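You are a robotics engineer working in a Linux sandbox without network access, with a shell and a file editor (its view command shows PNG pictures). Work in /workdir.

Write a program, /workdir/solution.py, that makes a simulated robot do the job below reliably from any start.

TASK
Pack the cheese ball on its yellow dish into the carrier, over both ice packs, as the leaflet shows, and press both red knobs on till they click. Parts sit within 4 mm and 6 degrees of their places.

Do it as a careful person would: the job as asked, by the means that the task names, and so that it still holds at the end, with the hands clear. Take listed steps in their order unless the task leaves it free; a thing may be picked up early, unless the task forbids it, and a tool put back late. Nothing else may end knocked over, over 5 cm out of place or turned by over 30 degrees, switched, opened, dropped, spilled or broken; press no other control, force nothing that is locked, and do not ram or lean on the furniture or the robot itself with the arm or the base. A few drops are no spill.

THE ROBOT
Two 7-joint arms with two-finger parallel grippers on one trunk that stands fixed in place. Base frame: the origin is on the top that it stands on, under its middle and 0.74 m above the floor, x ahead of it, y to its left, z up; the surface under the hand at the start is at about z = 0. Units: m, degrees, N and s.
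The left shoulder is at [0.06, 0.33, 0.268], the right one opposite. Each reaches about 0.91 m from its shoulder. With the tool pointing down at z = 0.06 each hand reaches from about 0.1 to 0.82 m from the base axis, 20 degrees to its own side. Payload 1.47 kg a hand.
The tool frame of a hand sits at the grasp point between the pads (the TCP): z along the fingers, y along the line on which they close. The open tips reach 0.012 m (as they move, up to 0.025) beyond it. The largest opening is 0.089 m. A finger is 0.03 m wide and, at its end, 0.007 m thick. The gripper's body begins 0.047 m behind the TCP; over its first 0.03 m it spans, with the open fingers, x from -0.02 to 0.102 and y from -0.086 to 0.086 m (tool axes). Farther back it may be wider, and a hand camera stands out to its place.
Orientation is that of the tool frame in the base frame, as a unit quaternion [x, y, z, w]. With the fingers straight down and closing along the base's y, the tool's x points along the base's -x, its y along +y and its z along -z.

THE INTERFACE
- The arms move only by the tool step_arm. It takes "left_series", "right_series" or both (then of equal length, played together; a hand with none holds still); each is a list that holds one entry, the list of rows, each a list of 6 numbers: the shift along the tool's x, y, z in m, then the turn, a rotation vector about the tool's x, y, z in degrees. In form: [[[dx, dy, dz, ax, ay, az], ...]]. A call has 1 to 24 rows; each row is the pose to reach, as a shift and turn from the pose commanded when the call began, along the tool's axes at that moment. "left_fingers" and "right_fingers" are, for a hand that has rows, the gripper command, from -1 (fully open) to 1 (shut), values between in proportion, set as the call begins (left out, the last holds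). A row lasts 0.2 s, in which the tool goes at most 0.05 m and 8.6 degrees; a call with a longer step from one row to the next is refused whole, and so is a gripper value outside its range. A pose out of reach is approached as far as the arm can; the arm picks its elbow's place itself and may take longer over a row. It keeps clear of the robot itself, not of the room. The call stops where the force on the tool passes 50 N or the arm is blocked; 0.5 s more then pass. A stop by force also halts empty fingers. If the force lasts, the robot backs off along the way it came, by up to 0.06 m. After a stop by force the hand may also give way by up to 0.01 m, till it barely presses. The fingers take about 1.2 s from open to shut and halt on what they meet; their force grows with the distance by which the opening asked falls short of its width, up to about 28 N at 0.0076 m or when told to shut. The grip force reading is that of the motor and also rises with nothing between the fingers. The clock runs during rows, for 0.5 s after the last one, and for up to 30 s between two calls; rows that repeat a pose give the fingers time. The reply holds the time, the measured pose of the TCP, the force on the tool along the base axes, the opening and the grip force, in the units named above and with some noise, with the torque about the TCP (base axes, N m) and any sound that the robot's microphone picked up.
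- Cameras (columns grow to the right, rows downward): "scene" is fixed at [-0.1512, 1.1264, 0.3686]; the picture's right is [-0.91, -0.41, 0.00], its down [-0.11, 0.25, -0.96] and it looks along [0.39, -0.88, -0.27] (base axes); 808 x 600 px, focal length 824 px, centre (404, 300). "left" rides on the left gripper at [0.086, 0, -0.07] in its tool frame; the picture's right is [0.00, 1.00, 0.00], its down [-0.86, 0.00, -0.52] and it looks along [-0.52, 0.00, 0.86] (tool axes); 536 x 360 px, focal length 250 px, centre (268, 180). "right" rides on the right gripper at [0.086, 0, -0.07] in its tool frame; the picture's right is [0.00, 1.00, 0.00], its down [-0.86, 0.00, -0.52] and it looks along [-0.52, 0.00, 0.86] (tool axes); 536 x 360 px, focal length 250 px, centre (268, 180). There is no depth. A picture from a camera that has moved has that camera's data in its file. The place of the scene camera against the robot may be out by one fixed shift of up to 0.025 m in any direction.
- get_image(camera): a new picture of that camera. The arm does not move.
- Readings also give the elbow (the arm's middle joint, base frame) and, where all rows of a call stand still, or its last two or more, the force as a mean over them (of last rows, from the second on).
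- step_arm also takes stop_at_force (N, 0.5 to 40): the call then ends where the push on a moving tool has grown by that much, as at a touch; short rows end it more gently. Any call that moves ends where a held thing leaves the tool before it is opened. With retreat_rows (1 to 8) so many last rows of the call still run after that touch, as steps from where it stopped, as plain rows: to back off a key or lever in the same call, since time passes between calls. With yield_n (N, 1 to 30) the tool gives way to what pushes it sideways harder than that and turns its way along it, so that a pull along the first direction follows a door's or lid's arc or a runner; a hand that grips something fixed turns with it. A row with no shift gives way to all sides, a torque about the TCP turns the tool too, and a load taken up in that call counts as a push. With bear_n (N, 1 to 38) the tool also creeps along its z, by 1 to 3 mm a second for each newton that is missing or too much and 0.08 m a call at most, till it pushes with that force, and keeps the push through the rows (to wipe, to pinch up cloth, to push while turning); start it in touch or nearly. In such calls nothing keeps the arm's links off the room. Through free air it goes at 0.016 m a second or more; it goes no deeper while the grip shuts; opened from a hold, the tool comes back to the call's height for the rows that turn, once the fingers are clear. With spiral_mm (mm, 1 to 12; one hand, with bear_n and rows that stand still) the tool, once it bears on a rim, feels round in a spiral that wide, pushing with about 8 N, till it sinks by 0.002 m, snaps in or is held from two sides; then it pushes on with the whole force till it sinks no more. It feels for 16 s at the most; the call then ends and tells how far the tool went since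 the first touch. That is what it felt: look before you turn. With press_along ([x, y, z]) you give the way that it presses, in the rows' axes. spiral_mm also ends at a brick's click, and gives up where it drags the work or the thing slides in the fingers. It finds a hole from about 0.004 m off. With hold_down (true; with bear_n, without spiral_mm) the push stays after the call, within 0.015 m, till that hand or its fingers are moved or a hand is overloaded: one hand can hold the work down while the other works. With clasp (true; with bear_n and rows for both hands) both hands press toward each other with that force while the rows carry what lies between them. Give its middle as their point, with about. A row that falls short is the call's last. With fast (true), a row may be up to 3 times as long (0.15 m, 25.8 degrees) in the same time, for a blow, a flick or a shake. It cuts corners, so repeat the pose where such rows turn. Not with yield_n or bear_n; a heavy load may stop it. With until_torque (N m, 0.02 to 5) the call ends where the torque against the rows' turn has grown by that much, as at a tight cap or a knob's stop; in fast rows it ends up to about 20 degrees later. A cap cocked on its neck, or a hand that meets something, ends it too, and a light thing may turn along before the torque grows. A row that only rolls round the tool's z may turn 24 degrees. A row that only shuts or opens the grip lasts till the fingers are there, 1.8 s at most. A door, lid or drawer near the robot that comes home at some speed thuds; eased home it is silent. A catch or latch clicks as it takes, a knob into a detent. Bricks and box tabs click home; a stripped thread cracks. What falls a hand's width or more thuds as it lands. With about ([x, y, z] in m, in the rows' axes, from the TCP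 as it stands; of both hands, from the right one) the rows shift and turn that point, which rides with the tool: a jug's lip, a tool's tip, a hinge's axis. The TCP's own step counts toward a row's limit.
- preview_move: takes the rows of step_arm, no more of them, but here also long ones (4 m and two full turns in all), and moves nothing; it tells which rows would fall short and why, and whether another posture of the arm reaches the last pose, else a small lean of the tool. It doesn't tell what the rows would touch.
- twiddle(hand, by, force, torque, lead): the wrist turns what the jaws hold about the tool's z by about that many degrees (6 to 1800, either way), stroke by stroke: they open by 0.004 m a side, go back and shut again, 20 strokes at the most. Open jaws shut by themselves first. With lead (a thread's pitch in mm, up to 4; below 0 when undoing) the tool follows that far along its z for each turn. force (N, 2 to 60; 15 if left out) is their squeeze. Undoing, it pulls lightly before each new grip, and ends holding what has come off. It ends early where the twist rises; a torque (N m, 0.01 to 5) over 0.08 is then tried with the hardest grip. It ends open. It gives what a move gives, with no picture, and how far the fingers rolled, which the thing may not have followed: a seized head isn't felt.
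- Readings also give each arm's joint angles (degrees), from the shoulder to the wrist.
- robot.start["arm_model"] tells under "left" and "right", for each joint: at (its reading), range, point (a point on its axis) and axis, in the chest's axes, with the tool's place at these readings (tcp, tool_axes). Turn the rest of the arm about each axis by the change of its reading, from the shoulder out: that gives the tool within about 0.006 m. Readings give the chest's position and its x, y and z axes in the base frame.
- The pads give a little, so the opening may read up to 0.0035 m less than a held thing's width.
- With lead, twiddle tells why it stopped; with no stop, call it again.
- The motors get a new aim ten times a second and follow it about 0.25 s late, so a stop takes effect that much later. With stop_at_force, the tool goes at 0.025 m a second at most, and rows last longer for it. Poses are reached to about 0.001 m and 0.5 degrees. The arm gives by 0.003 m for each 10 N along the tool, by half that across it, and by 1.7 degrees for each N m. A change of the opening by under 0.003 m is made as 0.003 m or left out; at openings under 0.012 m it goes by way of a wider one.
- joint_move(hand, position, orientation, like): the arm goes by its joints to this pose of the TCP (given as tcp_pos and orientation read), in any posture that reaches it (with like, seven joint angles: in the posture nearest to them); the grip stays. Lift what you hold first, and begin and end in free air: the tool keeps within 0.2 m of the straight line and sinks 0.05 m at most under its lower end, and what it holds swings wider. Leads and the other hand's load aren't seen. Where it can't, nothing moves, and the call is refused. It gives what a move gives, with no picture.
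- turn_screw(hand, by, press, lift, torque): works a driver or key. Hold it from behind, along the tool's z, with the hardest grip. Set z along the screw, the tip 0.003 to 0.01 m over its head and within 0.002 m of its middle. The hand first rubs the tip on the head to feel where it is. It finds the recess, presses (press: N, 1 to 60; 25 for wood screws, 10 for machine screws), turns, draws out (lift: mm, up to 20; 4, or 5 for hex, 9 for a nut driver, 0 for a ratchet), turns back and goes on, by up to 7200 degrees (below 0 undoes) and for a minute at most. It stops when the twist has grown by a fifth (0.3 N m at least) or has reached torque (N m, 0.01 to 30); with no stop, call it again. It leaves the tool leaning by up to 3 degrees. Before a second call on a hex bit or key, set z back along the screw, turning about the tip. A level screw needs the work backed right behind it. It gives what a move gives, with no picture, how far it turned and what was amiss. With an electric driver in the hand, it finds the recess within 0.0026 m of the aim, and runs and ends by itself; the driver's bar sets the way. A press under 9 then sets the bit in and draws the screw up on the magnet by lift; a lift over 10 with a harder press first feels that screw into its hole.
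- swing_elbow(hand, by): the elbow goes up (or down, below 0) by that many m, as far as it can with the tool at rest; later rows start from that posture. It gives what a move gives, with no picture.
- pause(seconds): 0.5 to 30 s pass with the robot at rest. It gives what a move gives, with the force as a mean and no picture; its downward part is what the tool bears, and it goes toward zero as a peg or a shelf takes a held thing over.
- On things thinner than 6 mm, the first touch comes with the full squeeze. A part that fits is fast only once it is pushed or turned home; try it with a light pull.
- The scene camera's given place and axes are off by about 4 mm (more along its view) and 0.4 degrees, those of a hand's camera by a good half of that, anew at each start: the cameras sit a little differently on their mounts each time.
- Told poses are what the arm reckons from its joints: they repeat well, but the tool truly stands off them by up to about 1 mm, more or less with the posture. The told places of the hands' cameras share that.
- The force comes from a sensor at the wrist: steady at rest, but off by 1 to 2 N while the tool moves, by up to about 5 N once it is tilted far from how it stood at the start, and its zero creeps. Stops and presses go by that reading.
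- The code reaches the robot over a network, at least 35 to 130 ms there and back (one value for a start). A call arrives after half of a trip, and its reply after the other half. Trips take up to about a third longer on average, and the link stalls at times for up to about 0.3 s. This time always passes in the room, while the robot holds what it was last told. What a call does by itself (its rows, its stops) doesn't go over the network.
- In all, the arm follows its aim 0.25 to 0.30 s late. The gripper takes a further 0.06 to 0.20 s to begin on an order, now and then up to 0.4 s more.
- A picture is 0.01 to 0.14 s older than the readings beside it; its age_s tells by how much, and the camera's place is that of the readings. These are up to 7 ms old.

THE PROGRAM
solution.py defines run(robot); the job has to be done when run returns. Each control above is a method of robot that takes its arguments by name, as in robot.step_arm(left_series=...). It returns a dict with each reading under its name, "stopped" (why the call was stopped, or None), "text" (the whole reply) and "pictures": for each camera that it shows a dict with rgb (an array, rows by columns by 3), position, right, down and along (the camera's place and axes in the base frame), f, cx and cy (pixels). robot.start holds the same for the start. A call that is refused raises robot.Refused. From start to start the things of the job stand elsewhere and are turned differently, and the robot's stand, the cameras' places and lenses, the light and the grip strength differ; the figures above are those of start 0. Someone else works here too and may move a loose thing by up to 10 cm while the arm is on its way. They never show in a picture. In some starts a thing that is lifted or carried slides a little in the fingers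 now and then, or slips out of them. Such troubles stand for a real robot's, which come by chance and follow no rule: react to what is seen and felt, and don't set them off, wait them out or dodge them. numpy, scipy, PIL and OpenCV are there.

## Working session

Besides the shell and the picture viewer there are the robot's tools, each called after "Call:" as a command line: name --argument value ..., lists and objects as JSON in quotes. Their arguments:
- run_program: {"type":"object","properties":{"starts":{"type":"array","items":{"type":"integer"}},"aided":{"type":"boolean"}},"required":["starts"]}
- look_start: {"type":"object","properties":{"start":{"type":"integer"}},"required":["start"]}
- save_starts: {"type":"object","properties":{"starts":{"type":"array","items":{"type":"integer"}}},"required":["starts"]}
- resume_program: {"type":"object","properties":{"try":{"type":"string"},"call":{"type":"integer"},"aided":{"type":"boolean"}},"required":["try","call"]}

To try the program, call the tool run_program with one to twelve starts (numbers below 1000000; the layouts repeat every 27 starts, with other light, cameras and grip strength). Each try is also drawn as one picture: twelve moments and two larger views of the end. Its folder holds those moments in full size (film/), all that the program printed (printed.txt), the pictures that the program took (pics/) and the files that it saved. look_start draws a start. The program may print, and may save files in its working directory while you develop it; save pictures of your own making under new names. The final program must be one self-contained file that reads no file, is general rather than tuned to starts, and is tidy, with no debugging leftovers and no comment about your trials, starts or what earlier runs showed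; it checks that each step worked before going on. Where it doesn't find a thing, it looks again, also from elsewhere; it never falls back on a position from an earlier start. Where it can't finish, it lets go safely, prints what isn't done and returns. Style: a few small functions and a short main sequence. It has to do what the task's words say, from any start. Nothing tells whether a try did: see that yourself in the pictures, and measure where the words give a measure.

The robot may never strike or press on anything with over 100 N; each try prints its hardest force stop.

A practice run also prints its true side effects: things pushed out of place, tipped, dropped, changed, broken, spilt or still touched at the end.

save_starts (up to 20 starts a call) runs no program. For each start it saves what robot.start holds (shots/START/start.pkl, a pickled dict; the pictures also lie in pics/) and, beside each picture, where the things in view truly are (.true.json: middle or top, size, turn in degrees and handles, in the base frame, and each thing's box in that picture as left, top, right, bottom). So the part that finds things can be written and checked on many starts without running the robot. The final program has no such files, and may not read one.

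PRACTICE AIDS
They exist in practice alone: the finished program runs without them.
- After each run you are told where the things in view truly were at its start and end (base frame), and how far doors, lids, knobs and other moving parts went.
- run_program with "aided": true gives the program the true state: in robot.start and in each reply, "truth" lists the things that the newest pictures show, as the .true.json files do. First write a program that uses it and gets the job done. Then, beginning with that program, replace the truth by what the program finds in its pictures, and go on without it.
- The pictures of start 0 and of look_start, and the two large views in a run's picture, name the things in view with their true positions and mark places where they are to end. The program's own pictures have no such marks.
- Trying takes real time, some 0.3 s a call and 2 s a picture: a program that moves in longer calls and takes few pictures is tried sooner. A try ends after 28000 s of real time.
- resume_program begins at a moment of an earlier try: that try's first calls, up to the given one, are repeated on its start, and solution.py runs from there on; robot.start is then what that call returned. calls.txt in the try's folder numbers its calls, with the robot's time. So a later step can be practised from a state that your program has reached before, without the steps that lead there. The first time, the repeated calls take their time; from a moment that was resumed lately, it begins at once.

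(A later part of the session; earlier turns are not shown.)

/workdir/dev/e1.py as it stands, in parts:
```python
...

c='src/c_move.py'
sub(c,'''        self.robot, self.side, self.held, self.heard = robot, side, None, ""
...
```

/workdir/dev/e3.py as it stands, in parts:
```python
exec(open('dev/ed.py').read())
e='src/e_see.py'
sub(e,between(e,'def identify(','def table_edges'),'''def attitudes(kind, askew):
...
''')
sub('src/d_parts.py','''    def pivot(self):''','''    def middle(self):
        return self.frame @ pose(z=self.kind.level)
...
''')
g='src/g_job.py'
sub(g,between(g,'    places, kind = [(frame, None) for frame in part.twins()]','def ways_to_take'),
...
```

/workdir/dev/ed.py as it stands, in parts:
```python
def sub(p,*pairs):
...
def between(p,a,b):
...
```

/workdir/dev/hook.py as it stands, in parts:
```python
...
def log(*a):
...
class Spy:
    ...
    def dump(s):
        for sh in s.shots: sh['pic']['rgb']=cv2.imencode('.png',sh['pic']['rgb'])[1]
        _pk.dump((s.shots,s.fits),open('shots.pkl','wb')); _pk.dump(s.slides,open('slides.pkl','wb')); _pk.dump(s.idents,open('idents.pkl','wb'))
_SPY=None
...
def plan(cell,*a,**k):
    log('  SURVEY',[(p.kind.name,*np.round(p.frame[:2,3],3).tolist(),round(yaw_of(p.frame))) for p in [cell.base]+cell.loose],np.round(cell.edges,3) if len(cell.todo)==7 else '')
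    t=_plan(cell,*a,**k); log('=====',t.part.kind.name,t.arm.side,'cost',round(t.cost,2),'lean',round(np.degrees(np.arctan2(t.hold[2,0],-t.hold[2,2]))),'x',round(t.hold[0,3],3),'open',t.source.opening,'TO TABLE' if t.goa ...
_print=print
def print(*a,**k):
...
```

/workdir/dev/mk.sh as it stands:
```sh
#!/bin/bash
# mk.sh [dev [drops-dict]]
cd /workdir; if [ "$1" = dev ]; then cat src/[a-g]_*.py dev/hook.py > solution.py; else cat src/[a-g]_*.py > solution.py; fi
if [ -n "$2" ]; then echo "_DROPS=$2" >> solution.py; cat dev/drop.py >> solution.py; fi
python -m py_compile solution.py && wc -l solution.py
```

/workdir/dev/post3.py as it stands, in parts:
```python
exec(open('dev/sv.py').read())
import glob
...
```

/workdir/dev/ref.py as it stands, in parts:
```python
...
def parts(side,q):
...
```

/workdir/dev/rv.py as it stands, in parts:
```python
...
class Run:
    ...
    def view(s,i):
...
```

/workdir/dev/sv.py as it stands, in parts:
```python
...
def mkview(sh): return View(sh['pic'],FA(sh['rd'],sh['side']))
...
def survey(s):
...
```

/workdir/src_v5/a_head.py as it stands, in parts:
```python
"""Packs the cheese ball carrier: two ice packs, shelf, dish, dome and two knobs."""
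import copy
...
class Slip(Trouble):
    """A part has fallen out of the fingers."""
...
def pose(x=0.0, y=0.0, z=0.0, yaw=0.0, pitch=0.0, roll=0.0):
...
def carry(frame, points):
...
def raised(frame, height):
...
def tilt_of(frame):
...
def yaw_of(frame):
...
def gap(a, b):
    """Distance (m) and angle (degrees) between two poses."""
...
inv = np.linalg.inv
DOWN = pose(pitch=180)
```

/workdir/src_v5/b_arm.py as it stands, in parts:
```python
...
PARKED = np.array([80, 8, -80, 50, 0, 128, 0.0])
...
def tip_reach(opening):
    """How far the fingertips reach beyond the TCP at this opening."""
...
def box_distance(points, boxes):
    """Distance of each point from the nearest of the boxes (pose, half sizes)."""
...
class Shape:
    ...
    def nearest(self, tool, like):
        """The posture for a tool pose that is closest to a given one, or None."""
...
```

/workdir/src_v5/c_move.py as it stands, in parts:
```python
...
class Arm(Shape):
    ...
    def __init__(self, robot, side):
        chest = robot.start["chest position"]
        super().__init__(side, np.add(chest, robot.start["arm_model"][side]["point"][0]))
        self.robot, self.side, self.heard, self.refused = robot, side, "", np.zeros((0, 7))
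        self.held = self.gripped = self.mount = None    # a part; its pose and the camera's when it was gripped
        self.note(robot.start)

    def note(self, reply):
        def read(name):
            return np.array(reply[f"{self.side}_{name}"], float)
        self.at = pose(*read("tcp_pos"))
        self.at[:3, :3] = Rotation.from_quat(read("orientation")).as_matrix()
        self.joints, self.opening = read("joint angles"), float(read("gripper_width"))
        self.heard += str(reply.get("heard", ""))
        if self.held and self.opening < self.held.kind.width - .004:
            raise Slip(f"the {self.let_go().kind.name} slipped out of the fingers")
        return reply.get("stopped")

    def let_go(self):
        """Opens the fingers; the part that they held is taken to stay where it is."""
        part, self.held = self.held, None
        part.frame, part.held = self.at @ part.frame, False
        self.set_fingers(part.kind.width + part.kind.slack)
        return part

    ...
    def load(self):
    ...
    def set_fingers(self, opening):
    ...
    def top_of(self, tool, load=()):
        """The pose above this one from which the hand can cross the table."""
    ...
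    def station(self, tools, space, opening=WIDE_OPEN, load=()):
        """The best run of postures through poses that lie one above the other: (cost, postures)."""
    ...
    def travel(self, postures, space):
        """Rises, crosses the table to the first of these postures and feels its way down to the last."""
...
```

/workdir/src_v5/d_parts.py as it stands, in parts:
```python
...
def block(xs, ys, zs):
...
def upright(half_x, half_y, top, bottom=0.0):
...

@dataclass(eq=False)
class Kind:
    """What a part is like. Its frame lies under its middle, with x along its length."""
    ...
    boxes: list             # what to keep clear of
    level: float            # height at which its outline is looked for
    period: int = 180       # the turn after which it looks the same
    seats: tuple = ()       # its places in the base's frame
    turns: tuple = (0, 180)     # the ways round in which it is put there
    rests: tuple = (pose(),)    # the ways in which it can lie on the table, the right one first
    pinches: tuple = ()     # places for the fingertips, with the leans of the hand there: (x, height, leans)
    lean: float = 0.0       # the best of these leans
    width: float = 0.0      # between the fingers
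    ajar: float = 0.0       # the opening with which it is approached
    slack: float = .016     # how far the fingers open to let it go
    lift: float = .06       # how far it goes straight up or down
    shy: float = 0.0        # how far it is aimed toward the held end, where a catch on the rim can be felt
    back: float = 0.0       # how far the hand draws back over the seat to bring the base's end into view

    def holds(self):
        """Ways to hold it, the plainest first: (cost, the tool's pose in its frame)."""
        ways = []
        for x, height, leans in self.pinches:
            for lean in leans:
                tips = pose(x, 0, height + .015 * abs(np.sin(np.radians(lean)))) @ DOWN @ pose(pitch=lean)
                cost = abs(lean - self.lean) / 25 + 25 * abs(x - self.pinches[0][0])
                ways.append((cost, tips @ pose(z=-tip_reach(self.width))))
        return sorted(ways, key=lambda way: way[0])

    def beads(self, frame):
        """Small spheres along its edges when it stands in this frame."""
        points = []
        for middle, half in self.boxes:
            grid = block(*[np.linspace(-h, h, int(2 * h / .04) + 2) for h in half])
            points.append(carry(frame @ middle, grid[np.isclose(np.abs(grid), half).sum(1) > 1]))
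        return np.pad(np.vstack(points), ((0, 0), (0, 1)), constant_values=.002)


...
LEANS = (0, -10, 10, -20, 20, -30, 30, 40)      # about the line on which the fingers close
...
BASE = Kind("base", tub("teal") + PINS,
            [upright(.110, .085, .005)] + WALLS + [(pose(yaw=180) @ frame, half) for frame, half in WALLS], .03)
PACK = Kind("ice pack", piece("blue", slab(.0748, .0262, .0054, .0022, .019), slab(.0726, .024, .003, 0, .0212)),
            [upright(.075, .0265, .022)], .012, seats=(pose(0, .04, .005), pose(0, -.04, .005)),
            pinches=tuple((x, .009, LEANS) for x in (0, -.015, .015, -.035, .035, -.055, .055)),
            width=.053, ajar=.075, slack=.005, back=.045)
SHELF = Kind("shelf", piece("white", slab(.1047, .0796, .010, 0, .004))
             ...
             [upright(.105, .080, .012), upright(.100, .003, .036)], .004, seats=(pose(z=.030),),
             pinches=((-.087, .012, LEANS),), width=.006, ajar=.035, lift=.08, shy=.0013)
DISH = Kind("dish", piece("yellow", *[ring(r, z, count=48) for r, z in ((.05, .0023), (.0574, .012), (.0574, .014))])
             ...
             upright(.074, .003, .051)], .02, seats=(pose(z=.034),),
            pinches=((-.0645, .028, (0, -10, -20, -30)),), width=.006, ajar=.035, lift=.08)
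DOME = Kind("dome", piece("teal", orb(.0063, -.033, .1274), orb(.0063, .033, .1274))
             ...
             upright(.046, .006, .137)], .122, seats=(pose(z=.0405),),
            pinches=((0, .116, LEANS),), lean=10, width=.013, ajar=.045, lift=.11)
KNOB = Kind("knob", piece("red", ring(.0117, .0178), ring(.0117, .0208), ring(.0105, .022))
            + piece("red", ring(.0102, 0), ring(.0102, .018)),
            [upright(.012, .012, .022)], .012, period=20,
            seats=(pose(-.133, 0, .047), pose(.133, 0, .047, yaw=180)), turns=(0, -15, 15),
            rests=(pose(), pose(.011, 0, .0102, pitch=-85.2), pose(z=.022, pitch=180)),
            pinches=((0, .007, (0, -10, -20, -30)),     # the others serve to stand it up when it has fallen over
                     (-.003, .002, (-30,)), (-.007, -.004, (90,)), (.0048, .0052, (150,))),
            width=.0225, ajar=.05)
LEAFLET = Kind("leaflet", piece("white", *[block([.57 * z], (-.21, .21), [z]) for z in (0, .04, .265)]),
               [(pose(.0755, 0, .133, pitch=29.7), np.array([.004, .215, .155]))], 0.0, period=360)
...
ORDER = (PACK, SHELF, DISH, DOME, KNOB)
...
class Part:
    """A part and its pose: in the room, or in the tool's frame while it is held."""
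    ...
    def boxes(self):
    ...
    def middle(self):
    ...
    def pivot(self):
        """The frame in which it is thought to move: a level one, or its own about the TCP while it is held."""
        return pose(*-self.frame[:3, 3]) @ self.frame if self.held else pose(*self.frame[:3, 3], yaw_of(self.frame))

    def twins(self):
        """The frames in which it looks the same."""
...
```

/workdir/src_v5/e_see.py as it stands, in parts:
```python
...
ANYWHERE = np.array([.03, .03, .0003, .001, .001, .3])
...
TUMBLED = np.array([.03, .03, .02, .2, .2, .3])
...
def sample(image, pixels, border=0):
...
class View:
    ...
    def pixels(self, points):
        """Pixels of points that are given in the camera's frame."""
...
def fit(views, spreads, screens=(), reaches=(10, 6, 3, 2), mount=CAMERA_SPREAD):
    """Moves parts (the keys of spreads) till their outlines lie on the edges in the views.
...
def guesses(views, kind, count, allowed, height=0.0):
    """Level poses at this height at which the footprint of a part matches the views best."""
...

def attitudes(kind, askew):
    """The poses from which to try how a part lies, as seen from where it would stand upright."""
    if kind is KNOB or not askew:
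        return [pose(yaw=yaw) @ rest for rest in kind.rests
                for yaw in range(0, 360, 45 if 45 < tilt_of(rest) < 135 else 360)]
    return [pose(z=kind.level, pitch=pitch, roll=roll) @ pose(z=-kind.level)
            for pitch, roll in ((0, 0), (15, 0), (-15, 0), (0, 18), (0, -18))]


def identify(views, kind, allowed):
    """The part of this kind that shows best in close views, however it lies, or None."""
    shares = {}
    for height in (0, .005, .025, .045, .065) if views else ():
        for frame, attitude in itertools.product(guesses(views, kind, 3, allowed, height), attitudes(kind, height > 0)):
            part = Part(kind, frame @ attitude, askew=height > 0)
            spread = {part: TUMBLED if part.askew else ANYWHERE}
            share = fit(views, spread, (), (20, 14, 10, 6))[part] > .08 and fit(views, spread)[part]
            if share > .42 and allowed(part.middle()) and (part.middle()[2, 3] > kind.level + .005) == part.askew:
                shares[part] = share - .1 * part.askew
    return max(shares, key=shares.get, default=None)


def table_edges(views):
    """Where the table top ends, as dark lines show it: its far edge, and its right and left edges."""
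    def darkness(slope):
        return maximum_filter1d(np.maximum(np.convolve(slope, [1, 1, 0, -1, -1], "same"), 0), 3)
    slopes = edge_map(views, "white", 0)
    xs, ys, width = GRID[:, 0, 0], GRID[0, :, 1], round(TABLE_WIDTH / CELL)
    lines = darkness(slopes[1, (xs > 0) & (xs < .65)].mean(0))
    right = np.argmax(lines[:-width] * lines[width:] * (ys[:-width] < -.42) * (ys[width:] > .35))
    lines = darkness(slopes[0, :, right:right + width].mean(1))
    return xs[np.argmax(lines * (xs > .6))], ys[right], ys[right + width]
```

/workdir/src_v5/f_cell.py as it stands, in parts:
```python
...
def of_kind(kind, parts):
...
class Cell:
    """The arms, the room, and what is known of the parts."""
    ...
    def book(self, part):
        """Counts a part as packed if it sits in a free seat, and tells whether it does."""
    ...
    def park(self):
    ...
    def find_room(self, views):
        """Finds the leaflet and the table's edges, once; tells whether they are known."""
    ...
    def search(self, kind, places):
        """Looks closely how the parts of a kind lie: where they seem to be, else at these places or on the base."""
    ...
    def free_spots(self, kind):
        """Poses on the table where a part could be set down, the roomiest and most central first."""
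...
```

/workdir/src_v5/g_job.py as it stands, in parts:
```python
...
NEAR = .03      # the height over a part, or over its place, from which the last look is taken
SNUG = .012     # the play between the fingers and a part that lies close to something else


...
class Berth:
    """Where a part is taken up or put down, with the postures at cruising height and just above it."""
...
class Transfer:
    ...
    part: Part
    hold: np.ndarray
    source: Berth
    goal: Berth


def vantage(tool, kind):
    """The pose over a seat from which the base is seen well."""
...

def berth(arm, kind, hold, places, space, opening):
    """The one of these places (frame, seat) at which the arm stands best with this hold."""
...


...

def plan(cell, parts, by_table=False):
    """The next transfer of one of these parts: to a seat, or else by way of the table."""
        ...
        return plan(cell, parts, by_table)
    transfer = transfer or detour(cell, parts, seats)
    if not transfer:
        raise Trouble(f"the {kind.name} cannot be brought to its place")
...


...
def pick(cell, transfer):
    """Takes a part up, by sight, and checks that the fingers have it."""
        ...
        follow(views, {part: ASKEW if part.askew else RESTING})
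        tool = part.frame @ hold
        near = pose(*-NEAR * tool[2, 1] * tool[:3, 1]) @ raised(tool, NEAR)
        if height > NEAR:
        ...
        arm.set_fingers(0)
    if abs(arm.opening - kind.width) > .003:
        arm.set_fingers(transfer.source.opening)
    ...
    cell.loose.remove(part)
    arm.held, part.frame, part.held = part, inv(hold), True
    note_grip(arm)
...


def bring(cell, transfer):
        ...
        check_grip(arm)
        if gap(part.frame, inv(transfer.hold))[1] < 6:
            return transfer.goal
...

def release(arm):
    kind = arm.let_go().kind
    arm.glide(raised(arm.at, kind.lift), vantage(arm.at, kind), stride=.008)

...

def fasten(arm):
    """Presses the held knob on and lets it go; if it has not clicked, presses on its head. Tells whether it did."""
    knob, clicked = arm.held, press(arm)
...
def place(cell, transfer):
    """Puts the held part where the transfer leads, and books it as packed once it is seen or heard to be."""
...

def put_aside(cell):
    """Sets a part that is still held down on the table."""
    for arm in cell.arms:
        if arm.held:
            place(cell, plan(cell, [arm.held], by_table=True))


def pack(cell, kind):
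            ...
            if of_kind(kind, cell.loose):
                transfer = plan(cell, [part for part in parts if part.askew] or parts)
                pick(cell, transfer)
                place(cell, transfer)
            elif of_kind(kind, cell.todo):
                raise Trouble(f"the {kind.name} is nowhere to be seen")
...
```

View /tmp/p.png

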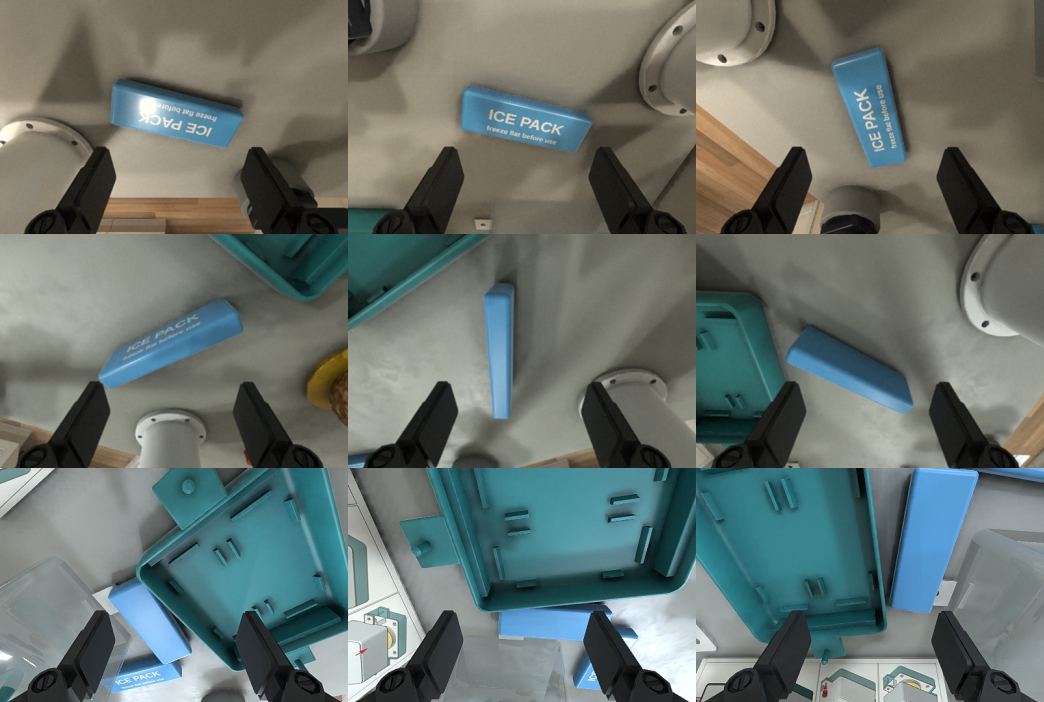

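```bash
cd /workdir; cat > dev/lab.py <<'E'
exec(open('dev/sv.py').read())
import glob,os,re
def feat(view,frame):
    eye=(inv(frame)@view.camera)[:3,3]-(0,0,.0106)
    face=np.moveaxis(np.mgrid[-.045:.045:.0015,-.016:.016:.002,0:1],0,-1)[:,:,0]+(0,0,.0212*(eye[2]>0))
    spots=view.pixels(carry(inv(view.camera)@frame,face))
    pale=sample(view.rgb[...,0]/view.rgb[...,2],spots,np.nan); pale[sample(view.hidden,spots,1)>0]=np.nan
    d=np.abs(pale[4:]+pale[:-4]-2*pale[2:-2]); 
    return eye[2]/np.linalg.norm(eye),np.isfinite(d).mean(),np.nanmedian(d) if np.isfinite(d).any() else 0
rows=[]
for f in sorted(glob.glob('runs/0[12]*/idents.pkl')):
    I=[i for i in pickle.load(open(f,'rb')) if i['kind']=='ice pack' and i['shots']]
    if not I or f[5:8]<'013': continue
    S,F=pickle.load(open(f.replace('idents','shots'),'rb'))
    L=[l for l in open(f.replace('idents.pkl','log.txt')) if 'IDENT ice' in l]
    for i in I[:5]:
        l=[l for l in L if str(i['shots']) in l][0]; m=re.search(r"\[\(\[(.*?)\].*tilt \S+/(\d+)",l)
        if not m: continue
        p=np.array(eval(m.group(1))); 
        V=[mkview(dict(S[k],pic=dict(S[k]['pic'],rgb=cv2.imdecode(S[k]['pic']['rgb'],1)))) for k in i['shots']]
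        part=identify(V,PACK,lambda fr:np.hypot(*(fr[:2,3]-p[:2]))<.05)
        if part: rows.append((int(m.group(2)),f[5:17],np.array([feat(v,part.frame) for v in V])))
pickle.dump(rows,open('/tmp/lab.pkl','wb'))
for t,n,r in rows:
    if t>60: print(t,n,r.round(3).tolist())
up=np.vstack([r for t,n,r in rows if t<60]); up=up[up[:,1]>.3]
print(len(up),np.percentile(up[:,2],[0,2,5,10,25,50,90]))
print(sorted((round(r[:,2].max(),3),n) for t,n,r in rows if t<60)[:6])
E
time python dev/lab.py
```

```text
173 020_start218 [[0.703, 1.0, 0.002], [0.712, 0.882, 0.003], [0.892, 1.0, 0.003]]
173 020_start218 [[0.849, 1.0, 0.003], [0.843, 1.0, 0.003], [0.859, 1.0, 0.004]]
174 020_start218 [[0.849, 1.0, 0.003], [0.841, 1.0, 0.004], [0.859, 1.0, 0.004]]
90 023_start237 [[0.4, 1.0, 0.079], [-0.098, 1.0, 0.009], [-0.565, 1.0, 0.01]]
90 023_start237 [[-0.33, 1.0, 0.073], [0.147, 1.0, 0.007], [0.602, 1.0, 0.01]]
110 [0.009 0.022 0.023 0.034 0.051 0.068 0.102]
[(np.float64(0.028), '016_start10/'), (np.float64(0.058), '014_start117'), (np.float64(0.058), '016_start10/'), (np.float64(0.061), '022_start225'), (np.float64(0.062), '016_start10/'), (np.float64(0.067), '014_start117')]
real	1m19.577s
user	1m18.244s
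sys	0m1.868s
```

```bash
cd /workdir; python - <<'E'
import sys; sys.path.insert(0,'dev')
from ed import *
sub('src/c_move.py',
'''        self.held = self.gripped = self.mount = None    # a part; its pose and the camera's when it was gripped
''','''        self.held, self.width = None, 0.0       # the part in the fingers, and how wide it is there
        self.gripped = self.mount = None        # its pose and the camera's when it was gripped
''',
'''        if self.held and self.opening < self.held.kind.width - .004:
            raise Slip(f"the {self.let_go().kind.name} slipped out of the fingers")
''','''        if self.held and self.opening < self.width - .004:
            raise Slip(f"the {self.let_go(self.width).kind.name} slipped out of the fingers")
''',
'def let_go(self):','def let_go(self, opening):',
'self.set_fingers(part.kind.width + part.kind.slack)','self.set_fingers(opening)')

sub('src/d_parts.py',
'''@dataclass(eq=False)
class Kind:''','''def rolled(degrees):
    """A turn of an ice pack or a knob about its own x, at half its height."""
    return pose(z=.0106, roll=degrees) @ pose(z=-.0106)


@dataclass
class Hold:
    """A way to hold a part."""
    cost: float
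    tool: np.ndarray        # the tool's pose in the part's frame
    width: float            # between the fingers


@dataclass(eq=False)
class Kind:''',
'''    width: float = 0.0      # between the fingers
    ajar: float = 0.0       # the opening with which it is approached
    slack: float = .016     # how far the fingers open to let it go
''','''    sides: tuple = ()       # the sides from which it can be pinched so, its top first: (roll, width)
    slack: float = .016     # how far the fingers open to let it go in its seat
''',
between('src/d_parts.py','    def holds(self):','    def beads'),
'''    def holds(self):
        for (roll, width), (x, height, leans) in itertools.product(self.sides, self.pinches):
            for lean in leans:
                tips = pose(x, 0, height + .015 * abs(np.sin(np.radians(lean)))) @ DOWN @ pose(pitch=lean)
                cost = abs(lean - self.lean) / 25 + 25 * abs(x - self.pinches[0][0]) + bool(roll)
                yield Hold(cost, rolled(roll) @ tips @ pose(z=-tip_reach(width)), width)

''',
'''            pinches=tuple((x, .009, LEANS) for x in (0, -.015, .015, -.035, .035, -.055, .055)),
            width=.053, ajar=.075, slack=.005, back=.045)''',
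'''            rests=(pose(), pose(.0106, 0, .0748, pitch=-90), rolled(180),
                   raised(rolled(90), .0156), raised(rolled(-90), .0156)),
            pinches=tuple((x, .009, LEANS) for x in (0, -.015, .015, -.035, .035, -.055, .055)),
            sides=((0, .053), (180, .053), (90, .022), (-90, .022)), slack=.005, back=.045)''',
'width=.006, ajar=.035, lift=.08, shy','sides=((0, .006),), lift=.08, shy',
'width=.006, ajar=.035, lift=.08)','sides=((0, .006),), lift=.08)',
'width=.013, ajar=.045,','sides=((0, .013),),',
'width=.0225, ajar=.05)','sides=((0, .0225), (90, .022), (-90, .022)))',
'''        """The frame in which it is thought to move: a level one, or its own about the TCP while it is held."""
        return pose(*-self.frame[:3, 3]) @ self.frame if self.held else pose(*self.frame[:3, 3], yaw_of(self.frame))
''','''        """The frame in which it is thought to move: a level one, or one at the TCP with y across the fingers."""
        if self.held:
            roll = np.degrees(np.arctan2(self.frame[1, 2], self.frame[1, 1]))
            return pose(*-self.frame[:3, 3]) @ self.frame @ pose(roll=roll)
        return pose(*self.frame[:3, 3], yaw_of(self.frame))
''')

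sub('src/e_see.py',
between('src/e_see.py','def attitudes','def table_edges'),
'''def attitudes(kind, askew):
    """The poses from which to try how a part lies, as seen from where it would stand upright."""
    if kind is KNOB:
        return [KNOB.rests[0], KNOB.rests[2]] + [pose(yaw=yaw) @ KNOB.rests[1] for yaw in range(0, 360, 45)]
    tilts = [(0, 0), (15, 0), (-15, 0), (0, 18), (0, -18), (0, 90)] if askew else [(0, 0)]
    return [pose(z=kind.level, pitch=pitch, roll=roll) @ pose(z=-kind.level) for pitch, roll in tilts]


def print_side(views, frame):
    """Positive if an ice pack in this frame has its print on its top face, negative if on the other."""
    face, votes = np.moveaxis(np.mgrid[-.045:.045:.0015, -.016:.016:.002, 0:1], 0, -1)[:, :, 0], 0.0
    for view in views:
        eye = (inv(frame) @ view.camera)[:3, 3] - (0, 0, .0106)
        spots = view.pixels(carry(inv(view.camera) @ frame, face + (0, 0, .0212 * (eye[2] > 0))))
        pale = sample(view.rgb[..., 0] / view.rgb[..., 2], spots, np.nan)
        pale[sample(view.hidden, spots, 1) > 0] = np.nan
        detail = np.abs(pale[4:] + pale[:-4] - 2 * pale[2:-2])
        if np.isfinite(detail).mean() > .3:
            votes += eye[2] / np.linalg.norm(eye) * np.clip(np.log(np.nanmedian(detail) / .015 + 1e-6), -1, 1)
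    return votes


def identify(views, kind, allowed):
    """The part of this kind that shows best in close views, however it lies, or None."""
    shares = {}
    for height in (0, .005, .025, .045, .065) if views else ():
        for frame, attitude in itertools.product(guesses(views, kind, 3, allowed, height), attitudes(kind, height > 0)):
            part = Part(kind, frame @ attitude, askew=height > 0)
            spread = {part: TUMBLED if part.askew else ANYWHERE}
            share = fit(views, spread, (), (20, 14, 10, 6))[part] > .08 and fit(views, spread)[part]
            if share > .42 and allowed(part.middle()) and (part.middle()[2, 3] > kind.level + .005) == part.askew:
                shares[part] = share - .1 * part.askew
    best = max(shares, key=shares.get, default=None)
    if best and kind is PACK and print_side(views, best.frame) < 0:
        best.frame = best.frame @ rolled(180)
    return best


''')

sub('src/g_job.py',
'''SNUG = .012     # the play between the fingers and a part that lies close to something else
''','''PLAY = .029     # the play between the open fingers and a part on the table
SNUG = .012     # the same for a part that lies close to something else
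''',
'    hold: np.ndarray\n','    hold: Hold\n',
between('src/g_job.py','def berth(','def plan('),
'''def berth(arm, kind, hold, places, space, play):
    """The one of these places (frame, seat) at which the arm stands best with this hold."""
    best, load, opening = Berth(np.inf), kind.beads(inv(hold.tool)), min(hold.width + play, .075)
    tips = block((-.015, .015), (-opening / 2, opening / 2), [tip_reach(hold.width)])
    for frame, seat in places:
        tool = frame @ hold.tool
        if tilt_of(tool) < 110 or abs(tool[2, 1]) > .6 or carry(tool, tips)[:, 2].min() < 0:
            continue
        hover = raised(tool, kind.lift) if seat is None else vantage(tool, kind)
        cost, run = arm.station([tool, hover, arm.top_of(hover, load)], space, opening)
        if cost + 3 * abs(tool[2, 1]) < best.cost:
            best = Berth(cost + 3 * abs(tool[2, 1]), frame, run[:0:-1], seat, opening)
    return best


def source_of(cell, arm, part, hold):
    """Where the arm stands best to take up a part with this hold, its fingers well open if there is room."""
    if part.held:
        return Berth(0 if arm.held is part else np.inf)
    places, options = [(frame, None) for frame in part.twins()], [(0, PLAY, False), (1, SNUG, False)]
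    if part.askew:      # the fingers may have to reach into the carrier
        options.append((5, part.kind.slack, True))
    for extra, play, at_base in options:
        source = berth(arm, part.kind, hold, places, cell.space(arm, part, at_base), play)
        if source.cost < np.inf:
            return replace(source, cost=source.cost + extra)
    return Berth(np.inf)


def ways_to_take(cell, parts):
    """The ways in which one of these parts can be taken up, as transfers without a goal, the plainest first."""
    ways = [(arm, part, hold) for part in parts for arm in cell.arms
            for hold in ([Hold(0, inv(part.frame), arm.width)] if part.held else part.kind.holds())]
    for arm, part, hold in sorted(ways, key=lambda way: way[2].cost):
        source = source_of(cell, arm, part, hold)
        if source.cost < np.inf:
            yield Transfer(hold.cost + source.cost, arm, part, hold, source, None)


def cheapest(cell, ways, places):
    """The easiest transfer to one of these places, or None."""
    best, seats = None, places[0][1] is not None
    for way in ways:
        if best and way.hold.cost > best.cost:
            break
        kind, space = way.part.kind, cell.space(way.arm, way.part, at_base=seats)
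        goal = berth(way.arm, kind, way.hold, places, space, kind.slack if seats else PLAY)
        if way.cost + goal.cost < (best.cost if best else np.inf):
            best = replace(way, cost=way.cost + goal.cost, goal=goal)
    return best


def detour(cell, parts, seats):
    """A transfer to a free spot on the table from which the part can get a step further, or None."""
    kind, ways, later = parts[0].kind, list(ways_to_take(cell, parts)), copy.copy(cell)
    for (rank, rest), spot in itertools.product(enumerate(kind.rests), cell.free_spots(kind)[:20]):
        level = Part(kind, spot).twins()
        transfer = cheapest(cell, ways, [(frame @ rest, None) for frame in level])
        if transfer:
            later.loose = [part for part in cell.loose if part is not transfer.part]
            onward = [(frame @ kind.rests[rank > 1], None) for frame in level] if rank else seats
            if cheapest(later, ways_to_take(later, [Part(kind, transfer.goal.frame)]), onward):
                return transfer
    return None


''',
'tool = part.frame @ hold\n','tool = part.frame @ hold.tool\n',
'abs(arm.opening - kind.width) > .003','abs(arm.opening - hold.width) > .003',
'arm.held, part.frame, part.held = part, inv(hold), True','arm.held, arm.width, part.frame, part.held = part, hold.width, inv(hold.tool), True',
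'gap(part.frame, inv(transfer.hold))','gap(part.frame, inv(transfer.hold.tool))',
'''def release(arm):
    kind = arm.let_go().kind
''','''def release(arm, opening):
    kind = arm.let_go(opening).kind
''',
'def fasten(arm):','def fasten(arm, opening):',
'''    release(arm)
    if not clicked:''','''    release(arm, opening)
    if not clicked:''',
'''        release(arm)
        cell.loose.append(part)
''','''        release(arm, goal.opening)
        part.frame, part.askew = goal.frame, False
        cell.loose.append(part)
''',
'fasten(arm)\n','fasten(arm, goal.opening)\n',
'''        release(arm)
        base, part''','''        release(arm, goal.opening)
        base, part''',
'''def put_aside(cell):
    """Sets a part that is still held down on the table."""
    for arm in cell.arms:
        if arm.held:
            place(cell, plan(cell, [arm.held], by_table=True))
''','''def move(cell, parts, by_table=False):
    """Takes one of these parts a step further; if it is left standing on its end, it is laid flat at once."""
    transfer = plan(cell, parts, by_table)
    if not transfer.part.held:
        pick(cell, transfer)
    place(cell, transfer)
    if tilt_of(transfer.part.frame) > 45 and transfer.part.middle()[2, 3] > .05:
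        cell.park()
        move(cell, [transfer.part])


def put_aside(cell):
    """Sets a part that is still held down on the table."""
    for arm in cell.arms:
        if arm.held:
            move(cell, [arm.held], by_table=True)
''',
'''                transfer = plan(cell, [part for part in parts if part.askew] or parts)
                pick(cell, transfer)
                place(cell, transfer)
''','''                move(cell, [part for part in parts if part.askew] or parts)
''',
'''                    release(arm)
''','''                    release(arm, arm.width + SNUG)
''')
sub('dev/hook.py','t.hold[2,0],-t.hold[2,2]','t.hold.tool[2,0],-t.hold.tool[2,2]',"round(t.hold[0,3],3),","round(t.hold.tool[0,3],3),'w',t.hold.width,'goal tilt',round(tilt_of(t.goal.frame)),")
E
cat dev/t6.py; cat dev/drop.py
```

```text
# offline feasibility of all plans and routes
exec(open('dev/sv.py').read())
import time
class FR:
    class Refused(Exception): pass
    def __init__(s,k): s.start=pickle.load(open(f'shots/{k}/start.pkl','rb'))
EDG={}
for k in map(int,sys.argv[1:]) if sys.argv[1:] else range(27):
    t0=time.time(); V,th=survey(k); T=truthparts(th); cell=Cell(FR(k)); cell.find_room(copy.deepcopy(V))
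    cell.base=[p for p in T if p.kind is BASE][0]; cell.loose=[p for p in T if p.kind in ORDER]
    n=[0]
    import os
    if os.environ.get('JIG'):
        rg=np.random.default_rng(k+int(os.environ['JIG']))
        for p in cell.loose+[cell.base]:
            for _ in range(30):
                an=rg.uniform(0,6.28); r=rg.uniform(.05,.1); f=pose(r*np.cos(an),r*np.sin(an))@p.frame@pose(yaw=rg.uniform(-20,20))
                b=p.kind.beads(f); obs=cell.room+[x for q in cell.loose+[cell.base] if q is not p for x in q.boxes()]
                if box_distance(b[:,:3],obs).min()>.015 and b[:,0].min()>-.03 and min(np.hypot(b[:,0]-x,b[:,1]-y).min() for x,y in((.06,.33),(.06,-.33),(0,0)))>.08: p.frame=f; break
    for a in cell.arms:
        def swing(g,a=a): n[0]+=1; a.joints=g; a.at=a.tool(g)
        def glide(t,a=a,**k): a.joints=a.nearest(t,a.joints); a.at=t; n[0]+=1
        a.swing=swing; a.glide=glide; a.swing(PARKED)
    out=[]
    try:
      while cell.todo:
        tr=plan(cell,of_kind(cell.todo[0].kind,cell.loose)); a=tr.arm; p=tr.part; n[0]=0
        a.opening=p.kind.ajar; a.travel(tr.source.postures,cell.space(a,p)); cell.loose.remove(p); a.held=p; p.frame=inv(tr.hold); p.held=True; a.opening=p.kind.width
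        a.travel(tr.goal.postures,cell.space(a,at_base=tr.goal.seat is not None)); a.held=None; p.held=False
        if tr.goal.seat is None: p.frame=tr.goal.frame; cell.loose.append(p)
        else: p.frame=tr.goal.frame; s=cell.seat_of(p); cell.todo.remove(s); cell.packed.append(s)
        cell.park()
        out.append(f"{p.kind.name[-4:]}{'>T' if tr.goal.seat is None else ''}:{a.side[0]}{np.degrees(np.arcsin(tr.hold[2,0])):.0f}/{tr.cost:.1f}/{n[0]-9}")
    except Trouble as e: out.append('!!! '+str(e))
    print(k,' '.join(out),f'{time.time()-t0:.0f}s',flush=True)

# ---- dev: self-made drops
_RG=np.random.default_rng(); _LEFT=dict(_DROPS); _due=[None]
_pick=pick
def pick(cell,t):
    _pick(cell,t); k=t.part.kind.name; _due[0]=None
    if _LEFT.get(k,0)>0 and t.goal.seat is not None and _RG.random()<.8: _due[0]=int(_RG.integers(1,6))
def _drop(arm):
    k=arm.held.kind; _LEFT[k.name]-=1; _due[0]=None; log('  DROP',k.name,arm.at[:3,3])
    a=_RG.uniform(0,6.28); m=_RG.uniform(10,45) if k is KNOB else _RG.uniform(0,8); row=np.r_[0,0,0,m*np.cos(a),m*np.sin(a),0]
    if arm.at[2,3]>.16: arm.step(np.linspace(0*row,row,8)[1:])
    o={f'{arm.side}_series':[np.zeros((2,6)).tolist()]}
    arm.robot.step_arm(**o,**{f'{arm.side}_fingers':-1.0}); arm.note(arm.robot.step_arm(**o,**{f'{arm.side}_fingers':1.0}))
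_tt=Arm.turn_to
def _tt2(self,j,splits=2):
    r=_tt(self,j,splits)
    if self.held and _due[0]:
        _due[0]-=1
        if _due[0]==0: _drop(self)
    return r
Arm.turn_to=_tt2
_seat=seat
def seat(cell,arm,goal):
    if _due[0]: _drop(arm)
    return _seat(cell,arm,goal)
```

```bash
cd /workdir; cat > dev/t10.py <<'E'
# offline feasibility: MODE=all|pack|knob
exec(open('dev/sv.py').read())
import time,os
class FR:
    class Refused(Exception): pass
    def __init__(s,k): s.start=pickle.load(open(f'shots/{k}/start.pkl','rb'))
def truthparts(th):
    K={k.name:k for k in ORDER+(BASE,LEAFLET)}; K.update(pack=PACK)
    return [Part(K[n],pose(x,y,0,yaw)) for n,x,y,yaw in th]
MODE=os.environ.get('MODE','all')
def setup(k):
    V,th=survey(k); T=truthparts(th); cell=Cell(FR(k)); cell.find_room(copy.deepcopy(V))
    cell.base=[p for p in T if p.kind is BASE][0]; cell.loose=[p for p in T if p.kind in ORDER]
    for a in cell.arms:
        def swing(g,a=a): a.joints=g; a.at=a.tool(g)
        def glide(t,a=a,**k): a.joints=a.nearest(t,a.joints); a.at=t
        a.swing=swing; a.glide=glide; a.swing(PARKED)
    return cell
def step(cell,parts):
    tr=plan(cell,parts); a=tr.arm; p=tr.part
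    a.opening=tr.source.opening; a.travel(tr.source.postures,cell.space(a,p)); cell.loose.remove(p); a.held=p; p.frame=inv(tr.hold.tool); p.held=True; a.opening=a.width=tr.hold.width
    a.travel(tr.goal.postures,cell.space(a,at_base=tr.goal.seat is not None)); a.held=None; p.held=False; p.frame=tr.goal.frame; p.askew=False
    if tr.goal.seat is None: cell.loose.append(p)
    else: assert cell.book(p)
    cell.park()
    return f"{p.kind.name[-4:]}{'>T%d'%tilt_of(p.frame) if tr.goal.seat is None else ''}:{a.side[0]}{np.degrees(np.arcsin(tr.hold.tool[2,0])):.0f}/{tr.cost:.1f}"
def scatter(cell,p,rest,rg,lo,hi,gapmin):
    for _ in range(999):
        an=rg.uniform(0,6.28); r=rg.uniform(lo,hi); f=pose(*cell.base.frame[:2,3]+r*np.array([np.cos(an),np.sin(an)]),0,rg.uniform(0,360))@rest
        b=p.kind.beads(f); obs=cell.room+[x for q in cell.loose+[cell.base] if q is not p for x in q.boxes()]+[(cell.base.frame@pose(z=.02),np.array([.11,.085,.02]))]
        if box_distance(b[:,:3],obs).min()>gapmin and b[:,0].min()>.08 and min(np.hypot(b[:,0]-x,b[:,1]-y).min() for x,y in((.06,.33),(.06,-.33),(0,0)))>.08: p.frame=f; return
if __name__=='__main__':
  for k in map(int,sys.argv[1:]) if sys.argv[1:] else range(27):
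    t0=time.time(); cell=setup(k); rg=np.random.default_rng(k+int(os.environ.get('SEED',0))); out=[]
    try:
        if MODE=='all':
            while cell.todo: out.append(step(cell,of_kind(cell.todo[0].kind,cell.loose)))
        else:
            kind=PACK if MODE=='pack' else KNOB
            while len(of_kind(kind,cell.todo))>1 or cell.todo[0].kind is not kind:
                s=cell.todo[0]; cell.todo.remove(s); cell.packed.append(s); cell.loose.remove(of_kind(s.kind,cell.loose)[0])
            p=of_kind(kind,cell.loose)[0]; r=int(rg.integers(2,5)) if kind is PACK else int(rg.choice([0,1,1,1,2]))
            scatter(cell,p,kind.rests[r],rg,.09,.3 if kind is PACK else .2,.002)
            l=inv(cell.base.frame)@p.frame; out.append(f'rest{r} at {l[0,3]:.3f},{l[1,3]:.3f},{yaw_of(l):.0f}')
            while p in cell.loose and len(out)<6: out.append(step(cell,[p]))
    except Trouble as e: out.append('!!! '+str(e))
    print(k,' '.join(out),f'{time.time()-t0:.0f}s',flush=True)
E
(MODE=pack python dev/t10.py > /tmp/a.txt 2>&1 &  MODE=knob python dev/t10.py > /tmp/b.txt 2>&1; wait); cat /tmp/a.txt /tmp/b.txt
```

```text
0 rest4 at -0.175,0.208,56 pack>T90:l0/7.6 pack>T0:l-20/1.1 pack:r-0/0.5 14s
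1 rest3 at -0.096,-0.190,108 pack>T90:r0/2.8 pack>T0:r-30/2.2 pack:l-0/0.5 15s
2 rest4 at -0.207,0.158,176 pack>T90:l0/4.1 !!! the ice pack cannot be brought to its place 31s
3 rest4 at -0.110,-0.169,-106 pack>T90:r0/9.5 pack>T0:l-20/1.1 pack:l-0/0.1 13s
4 rest4 at 0.237,0.150,164 pack>T90:r0/7.0 pack>T0:l-20/2.7 pack:l-0/0.5 13s
5 rest4 at -0.134,-0.153,-29 pack>T90:l0/3.3 pack>T0:l30/3.1 pack:l-0/0.9 15s
6 rest3 at -0.100,0.221,39 pack>T90:l0/3.1 pack>T0:r-30/1.5 pack:l-0/0.1 9s
7 rest4 at -0.252,-0.075,90 pack>T90:r0/3.9 pack>T0:r30/1.6 pack:l-0/0.1 12s
8 rest4 at -0.223,-0.003,-55 pack>T90:l0/5.0 pack>T0:l-20/1.6 pack:r-0/0.2 12s
9 rest3 at 0.266,-0.066,37 pack>T90:r0/3.7 pack>T0:r40/3.4 pack:l-0/0.1 13s
10 rest4 at -0.293,-0.082,-88 pack>T90:r0/4.1 pack>T0:l-30/1.5 pack:l-0/0.1 12s
11 rest2 at -0.204,-0.199,-164 pack>T90:l-30/4.3 pack>T0:r40/2.4 pack:l-0/0.4 12s
12 rest3 at -0.167,-0.012,-107 pack>T90:l0/9.1 pack>T0:l-20/1.7 pack:r-0/0.1 12s
13 rest4 at -0.049,0.246,29 pack>T90:l0/3.7 pack>T0:l40/3.4 pack:l-0/0.3 13s
14 rest2 at -0.197,-0.132,34 pack>T90:l-40/3.2 pack>T0:l40/4.1 pack:l-0/0.3 13s
15 rest4 at 0.157,0.073,108 pack>T90:r0/5.7 pack>T0:l20/2.8 pack:r-0/0.2 18s
16 rest3 at 0.265,-0.095,87 pack>T90:l-0/2.7 pack>T90:l0/8.3 pack>T0:l20/3.4 pack:r-0/1.1 31s
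17 rest4 at -0.171,0.060,-122 pack>T90:r0/4.5 pack>T0:r-30/2.0 pack:r-0/0.2 17s
18 rest4 at -0.231,-0.062,47 pack>T90:r0/3.3 pack>T0:l-20/1.6 pack:r-0/0.2 13s
19 rest3 at -0.233,-0.055,5 pack>T90:l0/4.5 pack>T0:r-20/1.1 pack:r-0/0.2 14s
20 rest4 at 0.007,0.238,-107 !!! the ice pack cannot be brought to its place 5s
21 rest2 at 0.154,-0.183,124 pack>T90:l-30/2.7 pack>T0:r30/3.0 pack:l-0/1.0 12s
22 rest4 at -0.156,0.095,-114 pack>T90:l0/3.8 pack>T0:r40/4.0 pack:l-0/1.5 24s
23 rest2 at -0.081,0.219,141 pack>T90:r-40/3.7 pack>T0:r40/6.2 pack:r-0/1.6 18s
24 rest3 at -0.095,-0.181,-84 pack>T90:r0/3.6 pack>T0:r40/2.7 pack:r-0/0.1 14s
25 rest3 at 0.284,0.051,-137 pack>T90:r0/3.4 pack>T0:l-20/1.1 pack:l-0/0.1 11s
26 rest4 at -0.003,-0.165,69 pack>T90:l0/2.5 pack>T0:l20/2.7 pack:l-0/1.3 17s
0 rest2 at -0.124,0.145,-124 knob>T85:l30/7.1 knob>T0:l-30/2.1 knob:r-10/0.9 24s
1 rest1 at 0.020,0.115,80 !!! the knob cannot be brought to its place 3s
2 rest2 at 0.026,-0.178,24 knob>T85:r30/6.4 knob>T0:l-30/5.0 knob:l-10/0.8 13s
3 rest2 at -0.178,-0.013,129 knob>T85:r30/6.6 knob>T0:l-30/1.7 knob:r-10/0.7 12s
4 rest1 at -0.133,-0.026,-103 !!! the knob cannot be brought to its place 2s
5 rest1 at 0.129,0.043,-170 !!! the knob cannot be brought to its place 3s
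6 rest1 at -0.069,0.123,130 knob>T85:r0/10.2 knob>T0:l-30/1.5 knob:r-10/0.7 24s
7 rest2 at 0.111,0.136,-11 knob>T85:r30/8.8 knob>T0:r-30/2.9 knob:r-10/0.7 20s
8 rest1 at -0.171,0.061,-121 knob>T85:l0/5.8 knob>T0:r-30/1.9 knob:r-10/0.7 9s
9 rest1 at -0.143,-0.026,7 knob>T0:l-30/4.1 knob:l-10/0.7 5s
10 rest1 at -0.179,0.067,140 knob>T85:l0/7.4 knob>T0:l-30/1.9 knob:r-10/0.7 7s
11 rest0 at 0.154,-0.025,-179 knob:l-10/2.2 5s
12 rest1 at 0.027,0.109,155 !!! the knob cannot be brought to its place 3s
13 rest2 at 0.107,-0.144,-87 knob>T85:r30/6.6 knob>T0:l-30/2.6 knob:r-10/1.5 15s
14 rest0 at -0.139,-0.093,34 knob:r-10/1.3 2s
15 rest2 at 0.178,0.042,112 knob>T85:r30/7.2 knob>T0:l-30/2.4 knob:r-10/0.7 18s
16 rest1 at -0.164,0.067,148 knob>T85:r0/9.7 knob>T0:l-30/1.7 knob:l-10/0.7 20s
17 rest1 at -0.128,0.087,-143 knob>T85:l0/10.9 knob>T0:r-30/3.6 knob:l-10/0.9 16s
18 rest2 at 0.043,-0.136,-56 knob>T85:l30/6.6 knob>T0:r-30/1.7 knob:r-10/1.1 9s
19 rest1 at -0.152,-0.045,5 knob>T0:r-30/3.1 knob:r-10/0.9 5s
20 rest2 at 0.012,0.166,73 !!! the knob cannot be brought to its place 1s
21 rest1 at 0.102,-0.120,124 knob>T85:r0/9.7 knob>T0:r-30/1.6 knob:r-10/0.7 8s
22 rest1 at 0.185,-0.045,126 knob>T85:l90/4.8 knob>T0:l-30/1.6 knob:l-10/1.1 14s
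23 rest0 at -0.161,0.089,-11 knob:l-10/0.9 1s
24 rest1 at -0.076,-0.143,-84 knob>T85:r0/9.5 knob>T0:l-30/1.7 knob:l-10/0.7 22s
25 rest1 at -0.014,0.121,93 !!! the knob cannot be brought to its place 3s
26 rest2 at 0.145,0.040,131 !!! the knob cannot be brought to its place 1s
```

```bash
cd /workdir; python - <<'E'
import sys; sys.path.insert(0,'dev')
from ed import *
sub('src/g_job.py',between('src/g_job.py','def detour(','def plan('),
'''def detour(cell, part, seats):
    """A transfer to a free spot on the table from which the part can get a step further, or None."""
    kind, ways, later = part.kind, list(ways_to_take(cell, [part])), copy.copy(cell)
    later.loose = [other for other in cell.loose if other is not part]
    for (rank, rest), spot in itertools.product(enumerate(kind.rests), later.free_spots(kind)[:20]):
        level = Part(kind, spot).twins()
        transfer = cheapest(cell, ways, [(frame @ rest, None) for frame in level])
        onward = [(frame @ kind.rests[rank > 1], None) for frame in level] if rank else seats
        if transfer and cheapest(later, ways_to_take(later, [Part(kind, transfer.goal.frame)]), onward):
            return transfer
    return None


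''',
'''    transfer = transfer or detour(cell, parts, seats)
''','''    for part in parts:
        transfer = transfer or detour(cell, part, seats)
''')
E
MODE=pack python dev/t10.py 2 16 20; bash dev/mk.sh dev; grep -n "slipped" -B3 runs/023_start237/log.txt | cut -c1-160; sed -n 30,37p runs/023_start237/calls.txt | cut -c1-120; head -3 runs/023_start237/calls.txt | cut -c1-200
```

```text
2 rest4 at -0.207,0.158,176 pack>T90:l0/4.1 pack>T90:r0/7.7 !!! there is no free way for the left arm 55s
16 rest3 at 0.265,-0.095,87 pack>T90:l-0/2.7 pack>T90:l0/7.9 pack>T0:l-20/2.5 pack:r-0/1.1 30s
20 rest4 at 0.007,0.238,-107 !!! the ice pack cannot be brought to its place 5s
1560 solution.py
30-32 45.2 step l [0.2408, -0.2322, 0.0915] F [0.0, 0.0, -1.9] M [0.01, 0.0, 0.0] w 0.0533 27.8  
31-33 46.9 join l [0.2398, -0.2322, 0.2104] q [58, 25, 18, 88, -8, 68, 10] 0.6 de 2 F [-0.1, 0.1, 0.0]  ['heard: thud', 'stopped (left hand): the held thing lef
32-34 48.9 step l [0.2402, -0.2323, 0.2103] F [-0.2, 0.3, -0.1] M [-0.04, -0.03, 0.0] w 0.0576 0.0 {'left_fingers': -0.303} 
33:!! Trying again: the ice pack slipped out of the fingers.
30 42.5 s pause
31 42.6 s get_image
32 45.2 s step_arm
33 46.9 s joint_move
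34 48.9 s step_arm
35 50.6 s joint_move
36 52.3 s joint_move
37 54.0 s step_arm
1 2.2 s joint_move
2 4.4 s joint_move
3 6.3 s joint_move
```

Call:
resume_program --try "023_start237" --call 34 --aided true

```text
start 237: the program ran to its end; ended at 974 s after 555 calls; force stops 0; side effects: none; picture: runs/024_start237/film.png
truly, at the start (base frame, m): carrier base middle [0.418, -0.205, 0.031], turned -92.0 degrees; ice pack middle [0.24, -0.235, 0.011], turned -66.0 degrees; ice pack middle [0.13, 0.146, 0.011], turned 75.0 degrees; carrier shelf middle [0.533, -0.571, 0.018], turned 1.0 degrees; cheese ball dish middle [0.301, -0.476, 0.047], turned 69.0 degrees; carrier dome middle [0.395, 0.193, 0.068], turned -92.0 degrees; locking knob middle [0.081, -0.504, 0.011], turned -48.0 degrees; locking knob middle [0.302, -0.64, 0.011], turned -12.0 degrees; leaflet middle [0.633, -0.19, 0.133], turned -91.0 degrees
truly, at the end (base frame, m): carrier base middle [0.418, -0.206, 0.031], turned -92.0 degrees; ice pack middle [0.458, -0.207, 0.016], turned -92.0 degrees; ice pack middle [0.379, -0.205, 0.016], turned -92.0 degrees; carrier shelf middle [0.418, -0.206, 0.048], turned 88.0 degrees; cheese ball dish middle [0.419, -0.205, 0.081], turned 87.0 degrees; carrier dome middle [0.417, -0.207, 0.11], turned -92.0 degrees; locking knob middle [0.423, -0.073, 0.058], turned 119.0 degrees; locking knob middle [0.413, -0.339, 0.058], turned -64.0 degrees
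truly, parts that move: microwave time dial turns from 0 (shut) to 330 (open) degrees: 0 at the start, 0 to 0 on the way, 0 at the end
Trying again: the ice pack is not where it was.
The carrier is packed; both knobs have clicked.
```

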